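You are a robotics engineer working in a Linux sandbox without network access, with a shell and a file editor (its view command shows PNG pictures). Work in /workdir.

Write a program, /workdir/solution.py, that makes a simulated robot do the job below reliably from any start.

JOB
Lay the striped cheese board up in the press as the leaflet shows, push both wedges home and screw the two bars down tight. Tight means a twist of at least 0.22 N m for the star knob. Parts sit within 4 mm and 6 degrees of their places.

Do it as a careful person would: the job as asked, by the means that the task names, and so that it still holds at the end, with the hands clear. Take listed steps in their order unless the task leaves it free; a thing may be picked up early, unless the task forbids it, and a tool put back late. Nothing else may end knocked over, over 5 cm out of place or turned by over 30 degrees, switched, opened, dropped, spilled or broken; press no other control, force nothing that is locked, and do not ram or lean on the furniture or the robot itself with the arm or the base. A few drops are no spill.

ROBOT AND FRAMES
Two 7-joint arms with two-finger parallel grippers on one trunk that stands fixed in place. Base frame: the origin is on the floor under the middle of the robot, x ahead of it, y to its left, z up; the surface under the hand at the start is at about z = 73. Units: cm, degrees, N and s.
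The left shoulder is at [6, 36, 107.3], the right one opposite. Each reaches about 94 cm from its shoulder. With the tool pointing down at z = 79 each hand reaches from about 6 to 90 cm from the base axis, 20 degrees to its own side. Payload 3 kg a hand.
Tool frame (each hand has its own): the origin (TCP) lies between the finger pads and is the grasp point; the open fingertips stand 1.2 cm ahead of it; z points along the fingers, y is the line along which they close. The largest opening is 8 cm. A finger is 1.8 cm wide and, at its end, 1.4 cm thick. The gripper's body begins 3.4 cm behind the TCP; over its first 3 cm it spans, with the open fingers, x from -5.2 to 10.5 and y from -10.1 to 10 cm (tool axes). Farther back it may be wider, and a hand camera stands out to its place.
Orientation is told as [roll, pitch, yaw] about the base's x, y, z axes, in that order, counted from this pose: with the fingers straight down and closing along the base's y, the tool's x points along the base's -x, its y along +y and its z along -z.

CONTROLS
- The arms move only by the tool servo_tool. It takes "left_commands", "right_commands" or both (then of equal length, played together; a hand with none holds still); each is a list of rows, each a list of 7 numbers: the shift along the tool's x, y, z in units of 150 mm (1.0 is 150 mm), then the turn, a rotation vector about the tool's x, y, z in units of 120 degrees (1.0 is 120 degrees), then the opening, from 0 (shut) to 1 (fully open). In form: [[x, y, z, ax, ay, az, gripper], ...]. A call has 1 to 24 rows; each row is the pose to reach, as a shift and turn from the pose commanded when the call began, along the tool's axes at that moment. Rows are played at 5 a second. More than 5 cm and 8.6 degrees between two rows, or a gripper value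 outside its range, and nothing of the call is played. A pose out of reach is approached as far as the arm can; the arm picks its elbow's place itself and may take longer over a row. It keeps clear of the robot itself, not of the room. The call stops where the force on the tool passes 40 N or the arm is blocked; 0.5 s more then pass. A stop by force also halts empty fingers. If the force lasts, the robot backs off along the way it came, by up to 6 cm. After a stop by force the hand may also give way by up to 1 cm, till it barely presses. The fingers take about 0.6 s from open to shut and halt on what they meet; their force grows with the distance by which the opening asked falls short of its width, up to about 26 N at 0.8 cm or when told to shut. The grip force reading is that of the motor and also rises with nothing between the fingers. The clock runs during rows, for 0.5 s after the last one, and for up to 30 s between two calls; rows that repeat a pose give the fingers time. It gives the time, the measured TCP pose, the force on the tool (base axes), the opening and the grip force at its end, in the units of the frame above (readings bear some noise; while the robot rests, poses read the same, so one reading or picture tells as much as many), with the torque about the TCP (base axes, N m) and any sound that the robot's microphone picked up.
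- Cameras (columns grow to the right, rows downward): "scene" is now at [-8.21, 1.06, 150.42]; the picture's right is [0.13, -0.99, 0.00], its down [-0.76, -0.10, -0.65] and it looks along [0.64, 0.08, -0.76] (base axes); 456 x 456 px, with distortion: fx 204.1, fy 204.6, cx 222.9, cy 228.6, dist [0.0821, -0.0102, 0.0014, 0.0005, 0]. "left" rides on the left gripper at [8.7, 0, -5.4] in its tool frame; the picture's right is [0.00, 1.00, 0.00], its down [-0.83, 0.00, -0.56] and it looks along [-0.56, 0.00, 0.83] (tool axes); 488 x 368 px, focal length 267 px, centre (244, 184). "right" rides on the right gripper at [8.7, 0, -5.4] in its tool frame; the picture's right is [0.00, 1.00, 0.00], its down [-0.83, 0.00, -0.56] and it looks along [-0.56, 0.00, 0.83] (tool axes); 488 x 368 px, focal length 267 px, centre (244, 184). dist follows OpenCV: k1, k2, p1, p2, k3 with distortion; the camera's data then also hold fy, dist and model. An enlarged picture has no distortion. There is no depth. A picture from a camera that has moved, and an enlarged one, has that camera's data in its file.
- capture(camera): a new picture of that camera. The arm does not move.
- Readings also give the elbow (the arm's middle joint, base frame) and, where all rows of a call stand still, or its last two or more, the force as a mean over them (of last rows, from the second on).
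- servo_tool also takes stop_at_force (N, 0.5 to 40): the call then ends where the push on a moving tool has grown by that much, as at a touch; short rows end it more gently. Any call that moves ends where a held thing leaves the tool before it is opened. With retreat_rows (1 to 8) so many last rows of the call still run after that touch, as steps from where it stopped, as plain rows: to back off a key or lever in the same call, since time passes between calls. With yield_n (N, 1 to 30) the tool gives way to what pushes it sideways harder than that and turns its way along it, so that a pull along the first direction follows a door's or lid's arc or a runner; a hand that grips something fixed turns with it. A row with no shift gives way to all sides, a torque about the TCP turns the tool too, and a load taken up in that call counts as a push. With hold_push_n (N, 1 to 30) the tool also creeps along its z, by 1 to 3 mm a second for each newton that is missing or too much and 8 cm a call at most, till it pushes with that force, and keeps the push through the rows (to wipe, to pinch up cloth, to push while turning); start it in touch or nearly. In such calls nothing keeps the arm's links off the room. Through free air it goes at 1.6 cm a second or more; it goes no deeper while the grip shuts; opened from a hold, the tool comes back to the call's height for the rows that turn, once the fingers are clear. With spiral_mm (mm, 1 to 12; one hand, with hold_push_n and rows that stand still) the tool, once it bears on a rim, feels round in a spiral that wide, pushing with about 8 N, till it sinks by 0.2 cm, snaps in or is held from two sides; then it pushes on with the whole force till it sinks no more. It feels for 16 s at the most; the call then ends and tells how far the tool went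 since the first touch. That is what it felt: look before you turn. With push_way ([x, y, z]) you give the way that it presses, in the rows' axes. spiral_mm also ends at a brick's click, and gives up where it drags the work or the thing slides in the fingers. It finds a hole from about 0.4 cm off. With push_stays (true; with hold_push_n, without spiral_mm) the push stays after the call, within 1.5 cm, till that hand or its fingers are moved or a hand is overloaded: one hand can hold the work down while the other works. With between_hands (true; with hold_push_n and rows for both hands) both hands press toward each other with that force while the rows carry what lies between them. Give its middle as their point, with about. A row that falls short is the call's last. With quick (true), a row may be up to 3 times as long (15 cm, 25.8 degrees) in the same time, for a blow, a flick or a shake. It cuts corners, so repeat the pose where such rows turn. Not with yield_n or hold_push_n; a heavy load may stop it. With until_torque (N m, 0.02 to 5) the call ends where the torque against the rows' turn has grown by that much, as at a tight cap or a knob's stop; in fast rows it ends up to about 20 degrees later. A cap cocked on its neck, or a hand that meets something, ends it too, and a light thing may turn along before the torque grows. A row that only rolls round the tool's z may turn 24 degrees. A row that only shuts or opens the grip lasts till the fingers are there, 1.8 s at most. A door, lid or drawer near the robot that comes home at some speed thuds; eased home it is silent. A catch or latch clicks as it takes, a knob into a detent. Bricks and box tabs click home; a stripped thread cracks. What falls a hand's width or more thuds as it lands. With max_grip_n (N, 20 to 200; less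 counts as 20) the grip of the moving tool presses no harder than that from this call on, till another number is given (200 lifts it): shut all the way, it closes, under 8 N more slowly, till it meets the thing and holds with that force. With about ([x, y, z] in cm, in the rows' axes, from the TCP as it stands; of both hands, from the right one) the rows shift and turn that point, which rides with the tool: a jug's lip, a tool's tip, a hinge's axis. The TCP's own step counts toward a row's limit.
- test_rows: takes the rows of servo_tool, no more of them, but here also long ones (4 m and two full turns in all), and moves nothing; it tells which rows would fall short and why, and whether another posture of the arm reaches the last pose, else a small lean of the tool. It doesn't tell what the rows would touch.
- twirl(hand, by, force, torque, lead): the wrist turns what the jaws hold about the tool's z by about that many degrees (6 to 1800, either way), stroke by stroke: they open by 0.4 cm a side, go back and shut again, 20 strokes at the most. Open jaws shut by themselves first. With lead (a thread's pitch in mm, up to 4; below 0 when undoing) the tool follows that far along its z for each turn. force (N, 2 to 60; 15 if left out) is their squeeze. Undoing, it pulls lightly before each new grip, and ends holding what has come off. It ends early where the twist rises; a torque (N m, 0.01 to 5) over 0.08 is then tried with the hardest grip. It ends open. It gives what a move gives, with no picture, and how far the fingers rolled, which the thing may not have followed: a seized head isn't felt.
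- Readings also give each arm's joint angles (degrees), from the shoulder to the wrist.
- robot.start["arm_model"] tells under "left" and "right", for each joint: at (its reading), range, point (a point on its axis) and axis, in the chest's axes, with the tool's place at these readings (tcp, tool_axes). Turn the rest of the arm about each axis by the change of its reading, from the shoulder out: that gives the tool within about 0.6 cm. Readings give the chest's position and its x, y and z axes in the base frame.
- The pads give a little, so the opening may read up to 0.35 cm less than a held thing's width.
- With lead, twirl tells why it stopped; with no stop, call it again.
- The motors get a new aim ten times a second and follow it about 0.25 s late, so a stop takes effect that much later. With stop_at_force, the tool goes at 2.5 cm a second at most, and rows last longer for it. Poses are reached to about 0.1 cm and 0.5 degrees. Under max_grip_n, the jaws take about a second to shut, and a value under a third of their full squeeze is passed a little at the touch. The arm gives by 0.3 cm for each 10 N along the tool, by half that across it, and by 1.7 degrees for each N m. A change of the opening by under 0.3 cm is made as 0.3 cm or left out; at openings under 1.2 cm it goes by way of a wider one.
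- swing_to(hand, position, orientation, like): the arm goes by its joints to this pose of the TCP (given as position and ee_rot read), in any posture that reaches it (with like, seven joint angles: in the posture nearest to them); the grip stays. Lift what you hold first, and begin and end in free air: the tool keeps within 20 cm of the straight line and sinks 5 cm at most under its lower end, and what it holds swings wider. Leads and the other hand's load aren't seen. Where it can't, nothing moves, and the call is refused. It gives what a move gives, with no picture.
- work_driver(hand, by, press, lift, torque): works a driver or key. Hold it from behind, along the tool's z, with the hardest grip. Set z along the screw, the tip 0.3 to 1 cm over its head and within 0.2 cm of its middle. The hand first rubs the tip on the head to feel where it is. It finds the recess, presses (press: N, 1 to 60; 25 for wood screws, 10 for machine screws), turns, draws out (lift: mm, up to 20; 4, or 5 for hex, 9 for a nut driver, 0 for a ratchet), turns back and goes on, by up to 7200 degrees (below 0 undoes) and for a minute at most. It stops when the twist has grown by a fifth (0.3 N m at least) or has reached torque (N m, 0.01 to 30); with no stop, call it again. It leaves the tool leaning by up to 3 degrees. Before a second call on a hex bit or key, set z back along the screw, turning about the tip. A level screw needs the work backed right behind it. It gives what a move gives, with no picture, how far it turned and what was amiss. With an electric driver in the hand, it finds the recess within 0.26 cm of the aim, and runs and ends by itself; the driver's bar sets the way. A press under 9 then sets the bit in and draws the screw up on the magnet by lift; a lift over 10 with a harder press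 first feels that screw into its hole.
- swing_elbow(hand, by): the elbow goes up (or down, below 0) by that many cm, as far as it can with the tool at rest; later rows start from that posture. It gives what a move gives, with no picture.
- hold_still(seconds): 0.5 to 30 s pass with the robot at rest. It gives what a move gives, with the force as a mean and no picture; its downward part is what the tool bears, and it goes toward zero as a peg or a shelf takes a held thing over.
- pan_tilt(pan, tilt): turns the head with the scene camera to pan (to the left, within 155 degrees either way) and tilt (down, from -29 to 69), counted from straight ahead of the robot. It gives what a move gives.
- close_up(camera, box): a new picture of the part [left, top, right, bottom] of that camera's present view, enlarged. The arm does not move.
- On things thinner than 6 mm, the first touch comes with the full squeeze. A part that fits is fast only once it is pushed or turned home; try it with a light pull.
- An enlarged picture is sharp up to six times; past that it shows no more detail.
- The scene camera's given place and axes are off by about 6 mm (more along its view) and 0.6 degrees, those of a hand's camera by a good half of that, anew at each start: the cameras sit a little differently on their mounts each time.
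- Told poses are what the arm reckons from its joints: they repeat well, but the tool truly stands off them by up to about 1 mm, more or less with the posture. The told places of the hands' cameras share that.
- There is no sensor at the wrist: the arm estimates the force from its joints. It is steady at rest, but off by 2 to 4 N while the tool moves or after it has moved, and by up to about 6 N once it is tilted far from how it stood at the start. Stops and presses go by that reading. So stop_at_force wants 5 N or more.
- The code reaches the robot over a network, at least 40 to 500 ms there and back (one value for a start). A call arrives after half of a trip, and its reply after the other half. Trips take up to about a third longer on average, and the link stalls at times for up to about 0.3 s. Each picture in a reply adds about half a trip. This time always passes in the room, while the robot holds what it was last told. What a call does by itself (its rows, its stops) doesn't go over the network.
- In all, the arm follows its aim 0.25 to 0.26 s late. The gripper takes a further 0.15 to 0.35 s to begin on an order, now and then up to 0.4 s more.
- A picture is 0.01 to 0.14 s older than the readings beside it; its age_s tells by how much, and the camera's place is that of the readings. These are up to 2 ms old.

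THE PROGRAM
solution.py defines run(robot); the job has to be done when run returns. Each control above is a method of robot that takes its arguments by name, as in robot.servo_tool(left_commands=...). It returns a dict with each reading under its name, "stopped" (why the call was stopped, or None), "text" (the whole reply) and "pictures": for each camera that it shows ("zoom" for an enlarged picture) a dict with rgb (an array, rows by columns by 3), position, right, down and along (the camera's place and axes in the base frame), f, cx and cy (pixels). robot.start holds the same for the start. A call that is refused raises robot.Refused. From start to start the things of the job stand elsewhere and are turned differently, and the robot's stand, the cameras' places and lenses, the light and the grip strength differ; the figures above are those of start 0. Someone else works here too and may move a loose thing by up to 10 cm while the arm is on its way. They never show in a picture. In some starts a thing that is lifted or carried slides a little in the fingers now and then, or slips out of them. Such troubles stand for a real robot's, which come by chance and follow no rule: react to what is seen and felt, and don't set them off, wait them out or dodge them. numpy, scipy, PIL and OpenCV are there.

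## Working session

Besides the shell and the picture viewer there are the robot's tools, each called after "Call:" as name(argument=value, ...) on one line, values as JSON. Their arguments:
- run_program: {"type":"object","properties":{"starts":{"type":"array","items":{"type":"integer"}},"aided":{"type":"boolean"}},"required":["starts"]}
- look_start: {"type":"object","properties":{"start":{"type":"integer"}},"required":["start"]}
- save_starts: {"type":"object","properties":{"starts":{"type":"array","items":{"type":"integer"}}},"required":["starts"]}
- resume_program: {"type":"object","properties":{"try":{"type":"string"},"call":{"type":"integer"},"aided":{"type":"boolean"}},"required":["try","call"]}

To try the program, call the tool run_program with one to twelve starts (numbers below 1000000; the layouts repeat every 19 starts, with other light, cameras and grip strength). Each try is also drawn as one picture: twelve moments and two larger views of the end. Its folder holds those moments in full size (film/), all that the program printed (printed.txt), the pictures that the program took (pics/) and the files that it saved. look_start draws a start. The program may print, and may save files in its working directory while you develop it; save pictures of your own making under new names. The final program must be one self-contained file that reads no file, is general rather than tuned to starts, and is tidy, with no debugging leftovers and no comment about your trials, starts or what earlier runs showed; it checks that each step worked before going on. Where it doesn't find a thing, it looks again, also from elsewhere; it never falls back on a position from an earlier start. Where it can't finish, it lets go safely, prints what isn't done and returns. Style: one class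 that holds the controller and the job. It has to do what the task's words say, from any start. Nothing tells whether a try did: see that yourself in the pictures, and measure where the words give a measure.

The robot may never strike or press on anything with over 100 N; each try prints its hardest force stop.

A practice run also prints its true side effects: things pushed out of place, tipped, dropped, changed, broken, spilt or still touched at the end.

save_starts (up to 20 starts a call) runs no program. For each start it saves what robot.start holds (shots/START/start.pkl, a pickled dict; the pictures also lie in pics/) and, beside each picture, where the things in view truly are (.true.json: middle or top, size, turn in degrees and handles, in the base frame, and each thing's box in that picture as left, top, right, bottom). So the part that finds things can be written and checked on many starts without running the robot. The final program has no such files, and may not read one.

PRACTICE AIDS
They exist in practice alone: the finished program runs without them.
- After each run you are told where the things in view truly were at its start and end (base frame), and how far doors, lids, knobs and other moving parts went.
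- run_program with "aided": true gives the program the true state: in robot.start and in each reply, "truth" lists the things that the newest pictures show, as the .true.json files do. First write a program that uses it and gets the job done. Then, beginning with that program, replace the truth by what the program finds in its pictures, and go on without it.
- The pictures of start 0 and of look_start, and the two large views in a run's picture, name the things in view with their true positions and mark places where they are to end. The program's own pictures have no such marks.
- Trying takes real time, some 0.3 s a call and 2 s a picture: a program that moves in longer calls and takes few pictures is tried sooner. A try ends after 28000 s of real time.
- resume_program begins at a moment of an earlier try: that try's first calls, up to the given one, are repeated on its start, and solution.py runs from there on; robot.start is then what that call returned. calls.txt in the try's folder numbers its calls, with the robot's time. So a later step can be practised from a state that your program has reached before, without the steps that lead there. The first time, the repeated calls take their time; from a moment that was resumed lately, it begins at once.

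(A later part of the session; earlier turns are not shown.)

```bash
cd /workdir && ls && cat build.sh final.sh x.py && wc -l src/* && ls runs | tail -20
```

```text
a.out
a.png
a.txt
b.out
b.txt
base.py
build.sh
colours.pkl
dump.py
e1.py
e2.py
e3.py
e4.py
e5.py
e6.py
e7.py
ed.py
ends.py
es15.pkl
final.sh
fitpress.py
ka.npy
kb.npy
lg.sh
lib.py
lint.py
loads.pkl
looks.py
m.png
mkx.py
mont.py
odd.py
off.py
old_50_survey.txt
p.out
p.py
p1.py
p2.py
p3.py
p4.py
p5.py
par.sh
pics
pk.py
pk.sh
runs
shots
solution.py
src
src_023
src_024
src_029
src_031
src_032
src_ctx4
st.py
start0
stats.py
t1.py
t10.py
t11.py
t12.py
t13.py
t14.py
t2.py
t20.py
t21.py
t22.py
t23.py
t24.py
t25.py
t26.py
t3.py
t30.py
t31.py
t32.py
t33.py
t34.py
t35.py
t36.py
t37.py
t38.py
t39.py
t4.py
t40.py
t41.py
t5.py
t50.py
t51.py
t52.py
t53.py
t54.py
t55.py
t56.py
t57.py
t58.py
t59.py
t6.py
t60.py
t61.py
t62.py
t63.py
t64.py
t65.py
t66.py
t67.py
t68.py
t69.py
t7.py
t70.py
t8.py
t80.py
t81.py
t82.py
t83.py
t84.py
t85.py
t86.py
t87.py
t88.py
t89.py
t9.py
t90.py
t91.py
tri.py
x.py
#!/bin/bash
# build.sh [experiment.py]
cd /workdir; cat src/[0-9]*.py $1 > solution.py; python3 -c "import ast;ast.parse(open('solution.py').read())"
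#!/bin/bash
cd /workdir; cat src/[0-9]*.py | grep -v "# DEV$" | python3 -c "
import sys,re
s=sys.stdin.read()
s=re.sub(r'\n+def run\(robot\)','\n\n\ndef run(robot)',s)
s=re.sub(r'\n+(def |class |@func)',r'\n\n\n\1',s).replace('lru_cache(None)\n\n\n','lru_cache(None)\n')
open('solution.py','w').write(s)"; python3 lint.py
TIME_CAP=3800
    18 src/00_head.py
    49 src/05_const.py
   218 src/10_geom.py
   119 src/20_shapes.py
   120 src/30_motion.py
   166 src/40_see.py
    97 src/45_press.py
    62 src/48_relief.py
   276 src/50_survey.py
   157 src/55_stock.py
   105 src/60_room.py
   242 src/65_pick.py
   192 src/67_regrip.py
   365 src/70_job.py
    25 src/89_dev.py
    16 src/90_run.py
  2227 total
031_start95
031_start97
031_start99
032_start101
032_start103
032_start104
032_start107
032_start109
032_start110
032_start96
032_start98
033_start114
033_start115
033_start116
033_start118
033_start119
033_start123
033_start125
033_start126
034_start0
```

```bash
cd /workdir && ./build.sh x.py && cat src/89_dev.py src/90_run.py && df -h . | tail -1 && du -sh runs
```

```text
    def log(self, *what):  # DEV
        print("%.0f" % self.reading["t"], *[np.round(w, 2) if isinstance(w, (float, np.floating, np.ndarray)) else w for w in what], file=open("log.txt", "a"))  # DEV

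    def truth_error(self, part):  # DEV
        things = [t for t in getattr(self.robot, "last_truth", None) or () if part.kind in t["name"].split()]  # DEV
        if not things: return ""  # DEV
        t = min(things, key=lambda t: np.linalg.norm(part.at[:3, 3] - t["centre"]))  # DEV
        return "ERR %s yaw %s tilt %s" % (np.round(part.at[:3, 3] - t["centre"], 2), t["yaw"], t["tilt"])  # DEV

    def checkpoint(self):  # DEV
        import pickle  # DEV
        slim = lambda parts: [(p.kind, p.at, p.score) for p in parts]  # DEV
        state = {k: getattr(self, k) for k in ("mount_error", "balance", "press", "ground", "far_edge", "clutter", "decoys", "leaflets")}  # DEV
        pickle.dump((state, slim(self.loose), slim(self.seated)), open("state%d.pkl" % len(self.seated), "wb"))  # DEV
        self.log("CHECKPOINT", len(self.seated), "call", self.robot.calls)  # DEV

    def restore(self):  # DEV
        if not STATE: return False  # DEV
        import pickle, base64, zlib  # DEV
        state, loose, seated = pickle.loads(zlib.decompress(base64.b64decode(STATE)))  # DEV
        vars(self).update(state); self.ground = np.float64(self.ground); self.clutter = np.float64(self.clutter); self.ground_tree = cKDTree(self.ground[:, :2])  # DEV
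        self.loose, self.seated = ([Record(kind=k, shape=SHAPES[k], at=at, score=s, misses=0, doubts=0) for k, at, s in parts] for parts in (loose, seated))  # DEV
        for step, part in zip(self.steps, self.seated): step.done, step.part = True, part  # DEV
        return True  # DEV


class Spy:  # DEV
    def __init__(self, robot): self.robot, self.calls, self.last_truth, self.start, self.Refused = robot, 0, None, robot.start, robot.Refused  # DEV
    def __getattr__(self, name):  # DEV
        def call(**options):  # DEV
            reply = getattr(self.robot, name)(**options); self.calls += 1  # DEV
            if name in ("capture", "close_up"): self.last_truth = reply.get("truth")  # DEV
            odd = {k: str(v)[:110] for k, v in reply.items() if k not in self.start and not any(w in k for w in ("truth", "rolled", "strokes", "mean", "allow", "taken"))}  # DEV
            if odd or "limit" in str(reply.get("stopped")): print("   call", self.calls, odd, reply.get("stopped"), file=open("log.txt", "a"))  # DEV
            return reply  # DEV
        return call  # DEV
STATE, STOP_AFTER, TIME_CAP, WANTED = None, 99, 3300, lambda job, step: True  # DEV
def run(robot):
    np.set_printoptions(precision=2, suppress=True, linewidth=200); robot = Spy(robot)  # DEV
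    CheeseBoardJob(robot).run()
/dev/vda        252G  4.9G   77G   6% /
3.1G	runs
```

Call:
run_program(starts=[144,137,117,120,121,122,124,127], aided=false)

```text
start 144: the program ran to its end; ended at 3783 s after 1723 calls; force stops 0; side effects: none; picture: runs/035_start144/film.png
truly, at the start (base frame, cm): brown hardwood strip middle [68.5, 23.8, 75.3], turned -91.0 degrees; cream hardwood strip middle [68.8, -20.6, 75.3], turned -89.0 degrees; red hardwood strip middle [69.1, 33.0, 75.3], turned -90.0 degrees; cream hardwood strip middle [68.5, 28.4, 75.3], turned -91.0 degrees; orange hardwood strip middle [68.8, -11.4, 75.3], turned -89.0 degrees; brown hardwood strip middle [69.1, -25.2, 75.3], turned -90.0 degrees; orange hardwood strip middle [68.5, 42.2, 75.3], turned -91.0 degrees; cream hardwood strip middle [68.8, -16.0, 75.3], turned -89.0 degrees; red hardwood strip middle [68.8, -31.4, 75.3], turned -105.0 degrees; cream hardwood strip middle [68.5, 46.8, 75.3], turned -91.0 degrees; brown hardwood strip middle [68.8, 37.6, 75.3], turned -89.0 degrees; oak wedge middle [87.3, -36.2, 76.5], turned 44.0 degrees; oak wedge middle [85.1, -23.0, 76.5], turned -3.0 degrees; clamping bar middle [46.9, 35.5, 75.2], turned 113.0 degrees; clamping bar middle [46.2, -16.4, 75.0], turned -102.0 degrees; star knob middle [86.8, 35.0, 75.3], turned 158.0 degrees
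truly, at the end (base frame, cm): brown hardwood strip middle [65.6, -0.9, 78.0], turned -91.0 degrees; cream hardwood strip middle [65.7, 3.7, 78.0], turned -91.0 degrees; red hardwood strip middle [65.9, 13.1, 78.0], turned -91.0 degrees; cream hardwood strip middle [65.9, 14.5, 78.0], turned -91.0 degrees; orange hardwood strip middle [65.7, 5.5, 78.0], turned -91.0 degrees; brown hardwood strip middle [65.8, 7.7, 78.0], turned -91.0 degrees; orange hardwood strip middle [65.8, 9.9, 78.0], turned -91.0 degrees; cream hardwood strip middle [65.8, 11.7, 78.0], turned -91.0 degrees; red hardwood strip middle [65.6, 2.3, 78.0], turned -91.0 degrees; cream hardwood strip middle [65.7, 0.9, 78.0], turned -91.0 degrees; brown hardwood strip middle [65.9, 16.3, 78.0], turned -91.0 degrees; oak wedge middle [62.3, -3.5, 79.2], turned -91.0 degrees; oak wedge middle [68.9, -3.6, 79.2], turned -91.0 degrees; clamping bar middle [57.5, 6.3, 80.3], turned 89.0 degrees; clamping bar middle [73.9, 6.2, 80.3], turned -91.0 degrees; star knob middle [73.7, -6.1, 82.6], turned 176.0 degrees
Trying again: the cream slipped out
Trying again: stopped in row 3 (left hand): the held thing left the tool; the commanded pose is now the measured one
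Trying again: the wedge slipped out
Trying again: the fingers find no room round the knob
Trying again: the knob is stuck
Trying again: the knob is not where it was
Trying again: the knob is stuck
Trying again: the knob slipped out
Trying again: the fingers find no room round the knob
Trying again: the fingers missed the knob

start 137: the program ran to its end; ended at 2408 s after 1089 calls; force stops 0; side effects: none; picture: runs/035_start137/film.png
truly, at the start (base frame, cm): brown hardwood strip middle [68.5, 13.8, 75.3], turned -91.0 degrees; cream hardwood strip middle [68.8, -30.6, 75.3], turned -89.0 degrees; red hardwood strip middle [69.1, 23.0, 75.3], turned -90.0 degrees; cream hardwood strip middle [68.5, 18.4, 75.3], turned -91.0 degrees; orange hardwood strip middle [45.7, -23.9, 74.1], turned 4.0 degrees; brown hardwood strip middle [69.1, -35.2, 75.3], turned -90.0 degrees; orange hardwood strip middle [68.5, 32.2, 75.3], turned -91.0 degrees; cream hardwood strip middle [68.8, -26.0, 75.3], turned -89.0 degrees; red hardwood strip middle [78.0, -41.4, 75.3], turned 95.0 degrees; cream hardwood strip middle [68.5, 36.8, 75.3], turned -91.0 degrees; brown hardwood strip middle [68.8, 27.6, 75.3], turned -89.0 degrees; oak wedge middle [81.9, -48.4, 76.5], turned -123.0 degrees; oak wedge middle [92.6, -29.8, 76.5], turned 34.0 degrees; clamping bar middle [51.7, 24.9, 75.4], turned -102.0 degrees; clamping bar middle [53.0, -33.8, 75.4], turned -90.0 degrees; star knob middle [90.6, 29.9, 75.3], turned -96.0 degrees
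truly, at the end (base frame, cm): brown hardwood strip middle [65.9, -10.9, 78.0], turned -90.0 degrees; cream hardwood strip middle [66.0, 1.7, 78.0], turned -90.0 degrees; red hardwood strip middle [66.1, 3.1, 78.0], turned -90.0 degrees; cream hardwood strip middle [66.0, 4.5, 78.0], turned -90.0 degrees; orange hardwood strip middle [66.0, -4.5, 78.0], turned -90.0 degrees; brown hardwood strip middle [66.0, -2.3, 78.0], turned -90.0 degrees; orange hardwood strip middle [66.1, -0.1, 78.0], turned -90.0 degrees; cream hardwood strip middle [66.1, -9.1, 78.0], turned -90.0 degrees; red hardwood strip middle [66.0, -7.7, 78.0], turned -90.0 degrees; cream hardwood strip middle [66.1, -6.3, 78.0], turned -90.0 degrees; brown hardwood strip middle [66.1, 6.3, 78.0], turned -90.0 degrees; oak wedge middle [69.3, -13.7, 79.2], turned -91.0 degrees; oak wedge middle [62.7, -13.5, 79.2], turned -90.0 degrees; clamping bar middle [57.8, -3.7, 80.3], turned -91.0 degrees; clamping bar middle [74.2, -3.9, 80.3], turned -91.0 degrees; star knob middle [58.0, 8.5, 82.6], turned 151.0 degrees
Trying again: stopped in row 5 (left hand): the held thing left the tool; the commanded pose is now the measured one
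Trying again: the bar slipped out
Trying again: the knob is not where it was

start 117: the program ran to its end; ended at 2508 s after 1013 calls; force stops 0; side effects: none; picture: runs/035_start117/film.png
truly, at the start (base frame, cm): brown hardwood strip middle [68.5, 18.8, 75.3], turned -91.0 degrees; cream hardwood strip middle [44.2, -16.6, 74.1], turned -4.0 degrees; red hardwood strip middle [69.1, 28.0, 75.3], turned -90.0 degrees; cream hardwood strip middle [68.5, 23.4, 75.3], turned -91.0 degrees; orange hardwood strip middle [68.8, -16.4, 75.3], turned -89.0 degrees; brown hardwood strip middle [69.1, -30.2, 75.3], turned -90.0 degrees; orange hardwood strip middle [68.5, 37.2, 75.3], turned -91.0 degrees; cream hardwood strip middle [68.8, -21.0, 75.3], turned -89.0 degrees; red hardwood strip middle [69.1, -34.8, 75.3], turned -90.0 degrees; cream hardwood strip middle [68.5, 41.8, 75.3], turned -91.0 degrees; brown hardwood strip middle [68.8, 32.6, 75.3], turned -89.0 degrees; oak wedge middle [81.1, -25.3, 76.5], turned 112.0 degrees; oak wedge middle [84.0, -38.4, 76.5], turned -79.0 degrees; clamping bar middle [53.0, 31.2, 75.4], turned -90.0 degrees; clamping bar middle [53.0, -28.8, 75.4], turned -90.0 degrees; star knob middle [93.7, 40.3, 75.3], turned -53.0 degrees
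truly, at the end (base frame, cm): brown hardwood strip middle [66.2, -5.8, 78.0], turned -90.0 degrees; cream hardwood strip middle [66.2, -4.0, 78.0], turned -90.0 degrees; red hardwood strip middle [66.1, 8.2, 78.0], turned -90.0 degrees; cream hardwood strip middle [66.1, 9.6, 78.0], turned -90.0 degrees; orange hardwood strip middle [66.1, 0.6, 78.0], turned -90.0 degrees; brown hardwood strip middle [66.1, 2.8, 78.0], turned -90.0 degrees; orange hardwood strip middle [66.0, 5.0, 78.0], turned -90.0 degrees; cream hardwood strip middle [66.0, 6.8, 78.0], turned -90.0 degrees; red hardwood strip middle [66.2, -2.6, 78.0], turned -90.0 degrees; cream hardwood strip middle [66.1, -1.2, 78.0], turned -90.0 degrees; brown hardwood strip middle [66.1, 11.4, 78.0], turned -90.0 degrees; oak wedge middle [69.5, -8.5, 79.2], turned -89.0 degrees; oak wedge middle [62.9, -8.5, 79.2], turned -90.0 degrees; clamping bar middle [74.3, 1.3, 80.3], turned -90.0 degrees; clamping bar middle [58.0, 1.2, 80.3], turned -90.0 degrees; star knob middle [58.0, -11.0, 82.6], turned -103.0 degrees
Trying again: the bar is not where it was
Trying again: the knob is not where it was

start 120: the program ran to its end; ended at 2074 s after 951 calls; force stops 0; side effects: none; picture: runs/035_start120/film.png
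truly, at the start (base frame, cm): brown hardwood strip middle [68.5, 18.8, 75.3], turned -91.0 degrees; cream hardwood strip middle [68.8, -25.6, 75.3], turned -89.0 degrees; red hardwood strip middle [69.1, 28.0, 75.3], turned -90.0 degrees; cream hardwood strip middle [68.5, 23.4, 75.3], turned -91.0 degrees; orange hardwood strip middle [68.8, -16.4, 75.3], turned -89.0 degrees; brown hardwood strip middle [69.1, -30.2, 75.3], turned -90.0 degrees; orange hardwood strip middle [68.5, 37.2, 75.3], turned -91.0 degrees; cream hardwood strip middle [68.8, -21.0, 75.3], turned -89.0 degrees; red hardwood strip middle [69.1, -34.8, 75.3], turned -90.0 degrees; cream hardwood strip middle [55.1, 30.3, 75.3], turned 0.0 degrees; brown hardwood strip middle [68.8, 32.6, 75.3], turned -89.0 degrees; oak wedge middle [81.2, -40.4, 76.5], turned 23.0 degrees; oak wedge middle [88.3, -38.7, 76.5], turned 81.0 degrees; clamping bar middle [46.7, 16.6, 75.1], turned 71.0 degrees; clamping bar middle [53.0, -28.8, 75.4], turned -90.0 degrees; star knob middle [84.8, 45.0, 75.3], turned 24.0 degrees
truly, at the end (base frame, cm): brown hardwood strip middle [66.1, -5.9, 78.0], turned -90.0 degrees; cream hardwood strip middle [66.2, -1.3, 78.0], turned -90.0 degrees; red hardwood strip middle [66.1, 8.1, 78.0], turned -90.0 degrees; cream hardwood strip middle [66.1, 9.5, 78.0], turned -90.0 degrees; orange hardwood strip middle [66.2, 0.5, 78.0], turned -90.0 degrees; brown hardwood strip middle [66.2, 2.7, 78.0], turned -90.0 degrees; orange hardwood strip middle [66.1, 4.9, 78.0], turned -90.0 degrees; cream hardwood strip middle [66.1, 6.7, 78.0], turned -90.0 degrees; red hardwood strip middle [66.2, -2.7, 78.0], turned -90.0 degrees; cream hardwood strip middle [66.2,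 -4.1, 78.0], turned 90.0 degrees; brown hardwood strip middle [66.1, 11.3, 78.0], turned -90.0 degrees; oak wedge middle [69.5, -8.5, 79.2], turned -90.0 degrees; oak wedge middle [62.9, -8.5, 79.2], turned -90.0 degrees; clamping bar middle [57.9, 1.2, 80.3], turned 90.0 degrees; clamping bar middle [74.2, 1.3, 80.3], turned -90.0 degrees; star knob middle [74.3, 13.5, 82.6], turned -153.0 degrees

start 121: the program ran to its end; ended at 2327 s after 1030 calls; force stops 0; side effects: none; picture: runs/035_start121/film.png
truly, at the start (base frame, cm): brown hardwood strip middle [68.5, 23.8, 75.3], turned -91.0 degrees; cream hardwood strip middle [76.5, -22.9, 75.3], turned -90.0 degrees; red hardwood strip middle [69.1, 33.0, 75.3], turned -90.0 degrees; cream hardwood strip middle [68.5, 28.4, 75.3], turned -91.0 degrees; orange hardwood strip middle [68.8, -11.4, 75.3], turned -89.0 degrees; brown hardwood strip middle [74.4, -35.9, 75.3], turned -92.0 degrees; orange hardwood strip middle [68.5, 42.2, 75.3], turned -91.0 degrees; cream hardwood strip middle [68.8, -16.0, 75.3], turned -89.0 degrees; red hardwood strip middle [69.1, -29.8, 75.3], turned -90.0 degrees; cream hardwood strip middle [68.5, 46.8, 75.3], turned -91.0 degrees; brown hardwood strip middle [68.8, 37.6, 75.3], turned -89.0 degrees; oak wedge middle [85.6, -29.8, 76.5], turned -83.0 degrees; oak wedge middle [92.7, -27.0, 76.5], turned -60.0 degrees; clamping bar middle [53.0, 36.2, 75.4], turned -90.0 degrees; clamping bar middle [44.1, -23.5, 75.1], turned -136.0 degrees; star knob middle [90.3, 36.5, 75.3], turned 14.0 degrees
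truly, at the end (base frame, cm): brown hardwood strip middle [66.0, 7.8, 78.0], turned -90.0 degrees; cream hardwood strip middle [66.1, 3.8, 78.0], turned -90.0 degrees; red hardwood strip middle [66.1, 13.2, 78.0], turned -90.0 degrees; cream hardwood strip middle [66.1, 14.6, 78.0], turned -90.0 degrees; orange hardwood strip middle [66.1, 5.6, 78.0], turned -90.0 degrees; brown hardwood strip middle [66.1, -0.8, 78.0], turned 90.0 degrees; orange hardwood strip middle [66.1, 10.0, 78.0], turned -90.0 degrees; cream hardwood strip middle [66.1, 11.8, 78.0], turned -90.0 degrees; red hardwood strip middle [66.1, 2.4, 78.0], turned -90.0 degrees; cream hardwood strip middle [66.2, 1.0, 78.0], turned -90.0 degrees; brown hardwood strip middle [66.1, 16.4, 78.0], turned -90.0 degrees; oak wedge middle [69.4, -3.5, 79.2], turned -90.0 degrees; oak wedge middle [62.8, -3.5, 79.2], turned -90.0 degrees; clamping bar middle [74.2, 6.2, 80.3], turned -90.0 degrees; clamping bar middle [57.9, 6.3, 80.3], turned -90.0 degrees; star knob middle [74.3, -5.9, 82.6], turned 6.0 degrees
Trying again: stopped in row 11 (right hand): the held thing left the tool; the commanded pose is now the measured one
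Trying again: the knob is not where it was
Trying again: the knob is not where it was

start 122: the program ran to its end; ended at 2593 s after 1085 calls; force stops 0; side effects: none; picture: runs/035_start122/film.png
truly, at the start (base frame, cm): brown hardwood strip middle [45.7, 26.4, 74.1], turned -2.0 degrees; cream hardwood strip middle [68.8, -20.6, 75.3], turned -89.0 degrees; red hardwood strip middle [69.1, 33.0, 75.3], turned -90.0 degrees; cream hardwood strip middle [68.5, 28.4, 75.3], turned -91.0 degrees; orange hardwood strip middle [68.8, -11.4, 75.3], turned -89.0 degrees; brown hardwood strip middle [67.1, -29.6, 75.3], turned -87.0 degrees; orange hardwood strip middle [68.5, 42.2, 75.3], turned -91.0 degrees; cream hardwood strip middle [68.8, -16.0, 75.3], turned -89.0 degrees; red hardwood strip middle [44.4, -15.6, 74.1], turned 5.0 degrees; cream hardwood strip middle [68.5, 46.8, 75.3], turned -91.0 degrees; brown hardwood strip middle [68.8, 37.6, 75.3], turned -89.0 degrees; oak wedge middle [83.4, -36.7, 76.5], turned 69.0 degrees; oak wedge middle [84.2, -23.2, 76.5], turned -80.0 degrees; clamping bar middle [53.0, 36.2, 75.4], turned -90.0 degrees; clamping bar middle [53.0, -23.8, 75.4], turned -90.0 degrees; star knob middle [91.2, 43.9, 75.3], turned -86.0 degrees
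truly, at the end (base frame, cm): brown hardwood strip middle [66.1, -1.1, 78.0], turned 90.0 degrees; cream hardwood strip middle [66.2, 3.5, 78.0], turned -90.0 degrees; red hardwood strip middle [66.0, 12.9, 78.0], turned -90.0 degrees; cream hardwood strip middle [66.1, 14.3, 78.0], turned -90.0 degrees; orange hardwood strip middle [66.1, 5.3, 78.0], turned -90.0 degrees; brown hardwood strip middle [66.0, 7.5, 78.0], turned -90.0 degrees; orange hardwood strip middle [66.0, 9.7, 78.0], turned -90.0 degrees; cream hardwood strip middle [66.1, 11.5, 78.0], turned -90.0 degrees; red hardwood strip middle [66.1, 2.1, 78.0], turned -90.0 degrees; cream hardwood strip middle [66.1, 0.7, 78.0], turned -90.0 degrees; brown hardwood strip middle [66.0, 16.1, 78.0], turned -90.0 degrees; oak wedge middle [62.8, -3.8, 79.2], turned -90.0 degrees; oak wedge middle [69.4, -3.8, 79.2], turned -90.0 degrees; clamping bar middle [58.0, 6.0, 80.3], turned -90.0 degrees; clamping bar middle [74.2, 6.1, 80.3], turned -90.0 degrees; star knob middle [57.8, 18.2, 82.6], turned -124.0 degrees
Trying again: the knob is not where it was

start 124: the program ran to its end; ended at 3868 s after 2076 calls; force stops 0; side effects: none; picture: runs/035_start124/film.png
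truly, at the start (base frame, cm): brown hardwood strip middle [68.5, 13.8, 75.3], turned -91.0 degrees; cream hardwood strip middle [68.8, -30.6, 75.3], turned -89.0 degrees; red hardwood strip middle [69.1, 23.0, 75.3], turned -90.0 degrees; cream hardwood strip middle [68.5, 18.4, 75.3], turned -91.0 degrees; orange hardwood strip middle [68.8, -21.4, 75.3], turned -89.0 degrees; brown hardwood strip middle [69.1, -35.2, 75.3], turned -90.0 degrees; orange hardwood strip middle [68.5, 32.2, 75.3], turned -91.0 degrees; cream hardwood strip middle [68.8, -26.0, 75.3], turned -89.0 degrees; red hardwood strip middle [69.1, -39.8, 75.3], turned -90.0 degrees; cream hardwood strip middle [68.5, 36.8, 75.3], turned -91.0 degrees; brown hardwood strip middle [68.8, 27.6, 75.3], turned -89.0 degrees; oak wedge middle [91.9, -35.9, 76.5], turned -119.0 degrees; oak wedge middle [86.3, -42.2, 76.5], turned 12.0 degrees; clamping bar middle [43.8, 22.0, 74.9], turned 70.0 degrees; clamping bar middle [46.0, -16.2, 74.2], turned -87.0 degrees; star knob middle [91.8, 27.7, 75.3], turned 151.0 degrees
truly, at the end (base frame, cm): brown hardwood strip middle [66.3, -10.9, 78.0], turned -90.0 degrees; cream hardwood strip middle [66.3, -6.3, 78.0], turned -90.0 degrees; red hardwood strip middle [66.4, 3.1, 78.0], turned -90.0 degrees; cream hardwood strip middle [66.3, 4.5, 78.0], turned -90.0 degrees; orange hardwood strip middle [66.3, -4.5, 78.0], turned -90.0 degrees; brown hardwood strip middle [66.4, -2.3, 78.0], turned -90.0 degrees; orange hardwood strip middle [66.3, -0.1, 78.0], turned -90.0 degrees; cream hardwood strip middle [66.3, 1.7, 78.0], turned -90.0 degrees; red hardwood strip middle [66.3, -7.7, 78.0], turned -90.0 degrees; cream hardwood strip middle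 [66.3, -9.1, 78.0], turned -90.0 degrees; brown hardwood strip middle [66.4, 6.3, 78.0], turned -90.0 degrees; oak wedge middle [92.0, -35.9, 76.5], turned -119.0 degrees; oak wedge middle [69.7, -13.6, 79.2], turned -90.0 degrees; clamping bar middle [43.8, 22.0, 74.9], turned 70.0 degrees; clamping bar middle [45.9, -20.1, 74.2], turned -86.0 degrees; star knob middle [91.8, 27.7, 75.3], turned 151.0 degrees
Trying again: the cream is not where it was
Trying again: the wedge is not where it was
Trying again: the fingers missed the wedge
Trying again: the fingers missed the wedge
Trying again: the wedge is not where it was
Trying again: the fingers missed the wedge
Trying again: the wedge is not where it was
Trying again: the wedge is not where it was
Trying again: the wedge is not where it was
Trying again: the wedge is not where it was
Trying again: the wedge is not where it was
Trying again: the wedge is not where it was
Trying again: the fingers missed the wedge
Trying again: the wedge is not where it was
Trying again: the wedge is not where it was
Trying again: the wedge is not where it was
Stopped: no wedge is to be found. Not done: wedge, bar, bar, knob, knob, knob, knob, tightening.

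start 127: the program ran to its end; ended at 1681 s after 974 calls; force stops 0; side effects: none; picture: runs/035_start127/film.png
truly, at the start (base frame, cm): brown hardwood strip middle [63.1, 16.9, 75.3], turned -80.0 degrees; cream hardwood strip middle [68.8, -30.6, 75.3], turned -89.0 degrees; red hardwood strip middle [69.1, 23.0, 75.3], turned -90.0 degrees; cream hardwood strip middle [46.0, 18.3, 73.7], turned 89.0 degrees; orange hardwood strip middle [68.8, -21.4, 75.3], turned -89.0 degrees; brown hardwood strip middle [69.1, -35.2, 75.3], turned -90.0 degrees; orange hardwood strip middle [68.5, 32.2, 75.3], turned -91.0 degrees; cream hardwood strip middle [68.8, -26.0, 75.3], turned -89.0 degrees; red hardwood strip middle [69.1, -39.8, 75.3], turned -90.0 degrees; cream hardwood strip middle [68.5, 36.8, 75.3], turned -91.0 degrees; brown hardwood strip middle [70.3, 26.7, 75.3], turned 93.0 degrees; oak wedge middle [82.7, -44.7, 76.5], turned -102.0 degrees; oak wedge middle [86.1, -32.5, 76.5], turned -7.0 degrees; clamping bar middle [43.1, 12.5, 74.2], turned -89.0 degrees; clamping bar middle [46.0, -23.1, 74.2], turned 91.0 degrees; star knob middle [88.3, 39.5, 75.3], turned -57.0 degrees
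truly, at the end (base frame, cm): brown hardwood strip middle [66.3, 6.3, 78.0], turned 90.0 degrees; cream hardwood strip middle [66.4, 1.8, 78.0], turned -90.0 degrees; red hardwood strip middle [66.3, -7.6, 78.0], turned 90.0 degrees; cream hardwood strip middle [43.5, 11.8, 73.7], turned -149.0 degrees; orange hardwood strip middle [66.2, -4.4, 78.0], turned -90.0 degrees; brown hardwood strip middle [66.3, -2.2, 78.0], turned -90.0 degrees; orange hardwood strip middle [66.4, 0.0, 78.0], turned -90.0 degrees; cream hardwood strip middle [66.3, 4.5, 78.0], turned -90.0 degrees; red hardwood strip middle [66.4, 3.1, 78.0], turned -90.0 degrees; cream hardwood strip middle [66.3, -6.2, 78.0], turned -90.0 degrees; brown hardwood strip middle [70.3, 26.7, 75.3], turned 93.0 degrees; oak wedge middle [82.7, -44.7, 76.5], turned -102.0 degrees; oak wedge middle [86.1, -32.5, 76.5], turned -7.0 degrees; clamping bar middle [39.3, 12.4, 74.2], turned -85.0 degrees; clamping bar middle [46.0, -23.1, 74.2], turned 91.0 degrees; star knob middle [88.3, 39.5, 75.3], turned -57.0 degrees
Trying again: the cream is not where it was
Stopped: a cream will not go to its place. Not done: cream strip, brown strip, wedge, wedge, bar, bar, knob, knob, knob, knob, tightening.
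```

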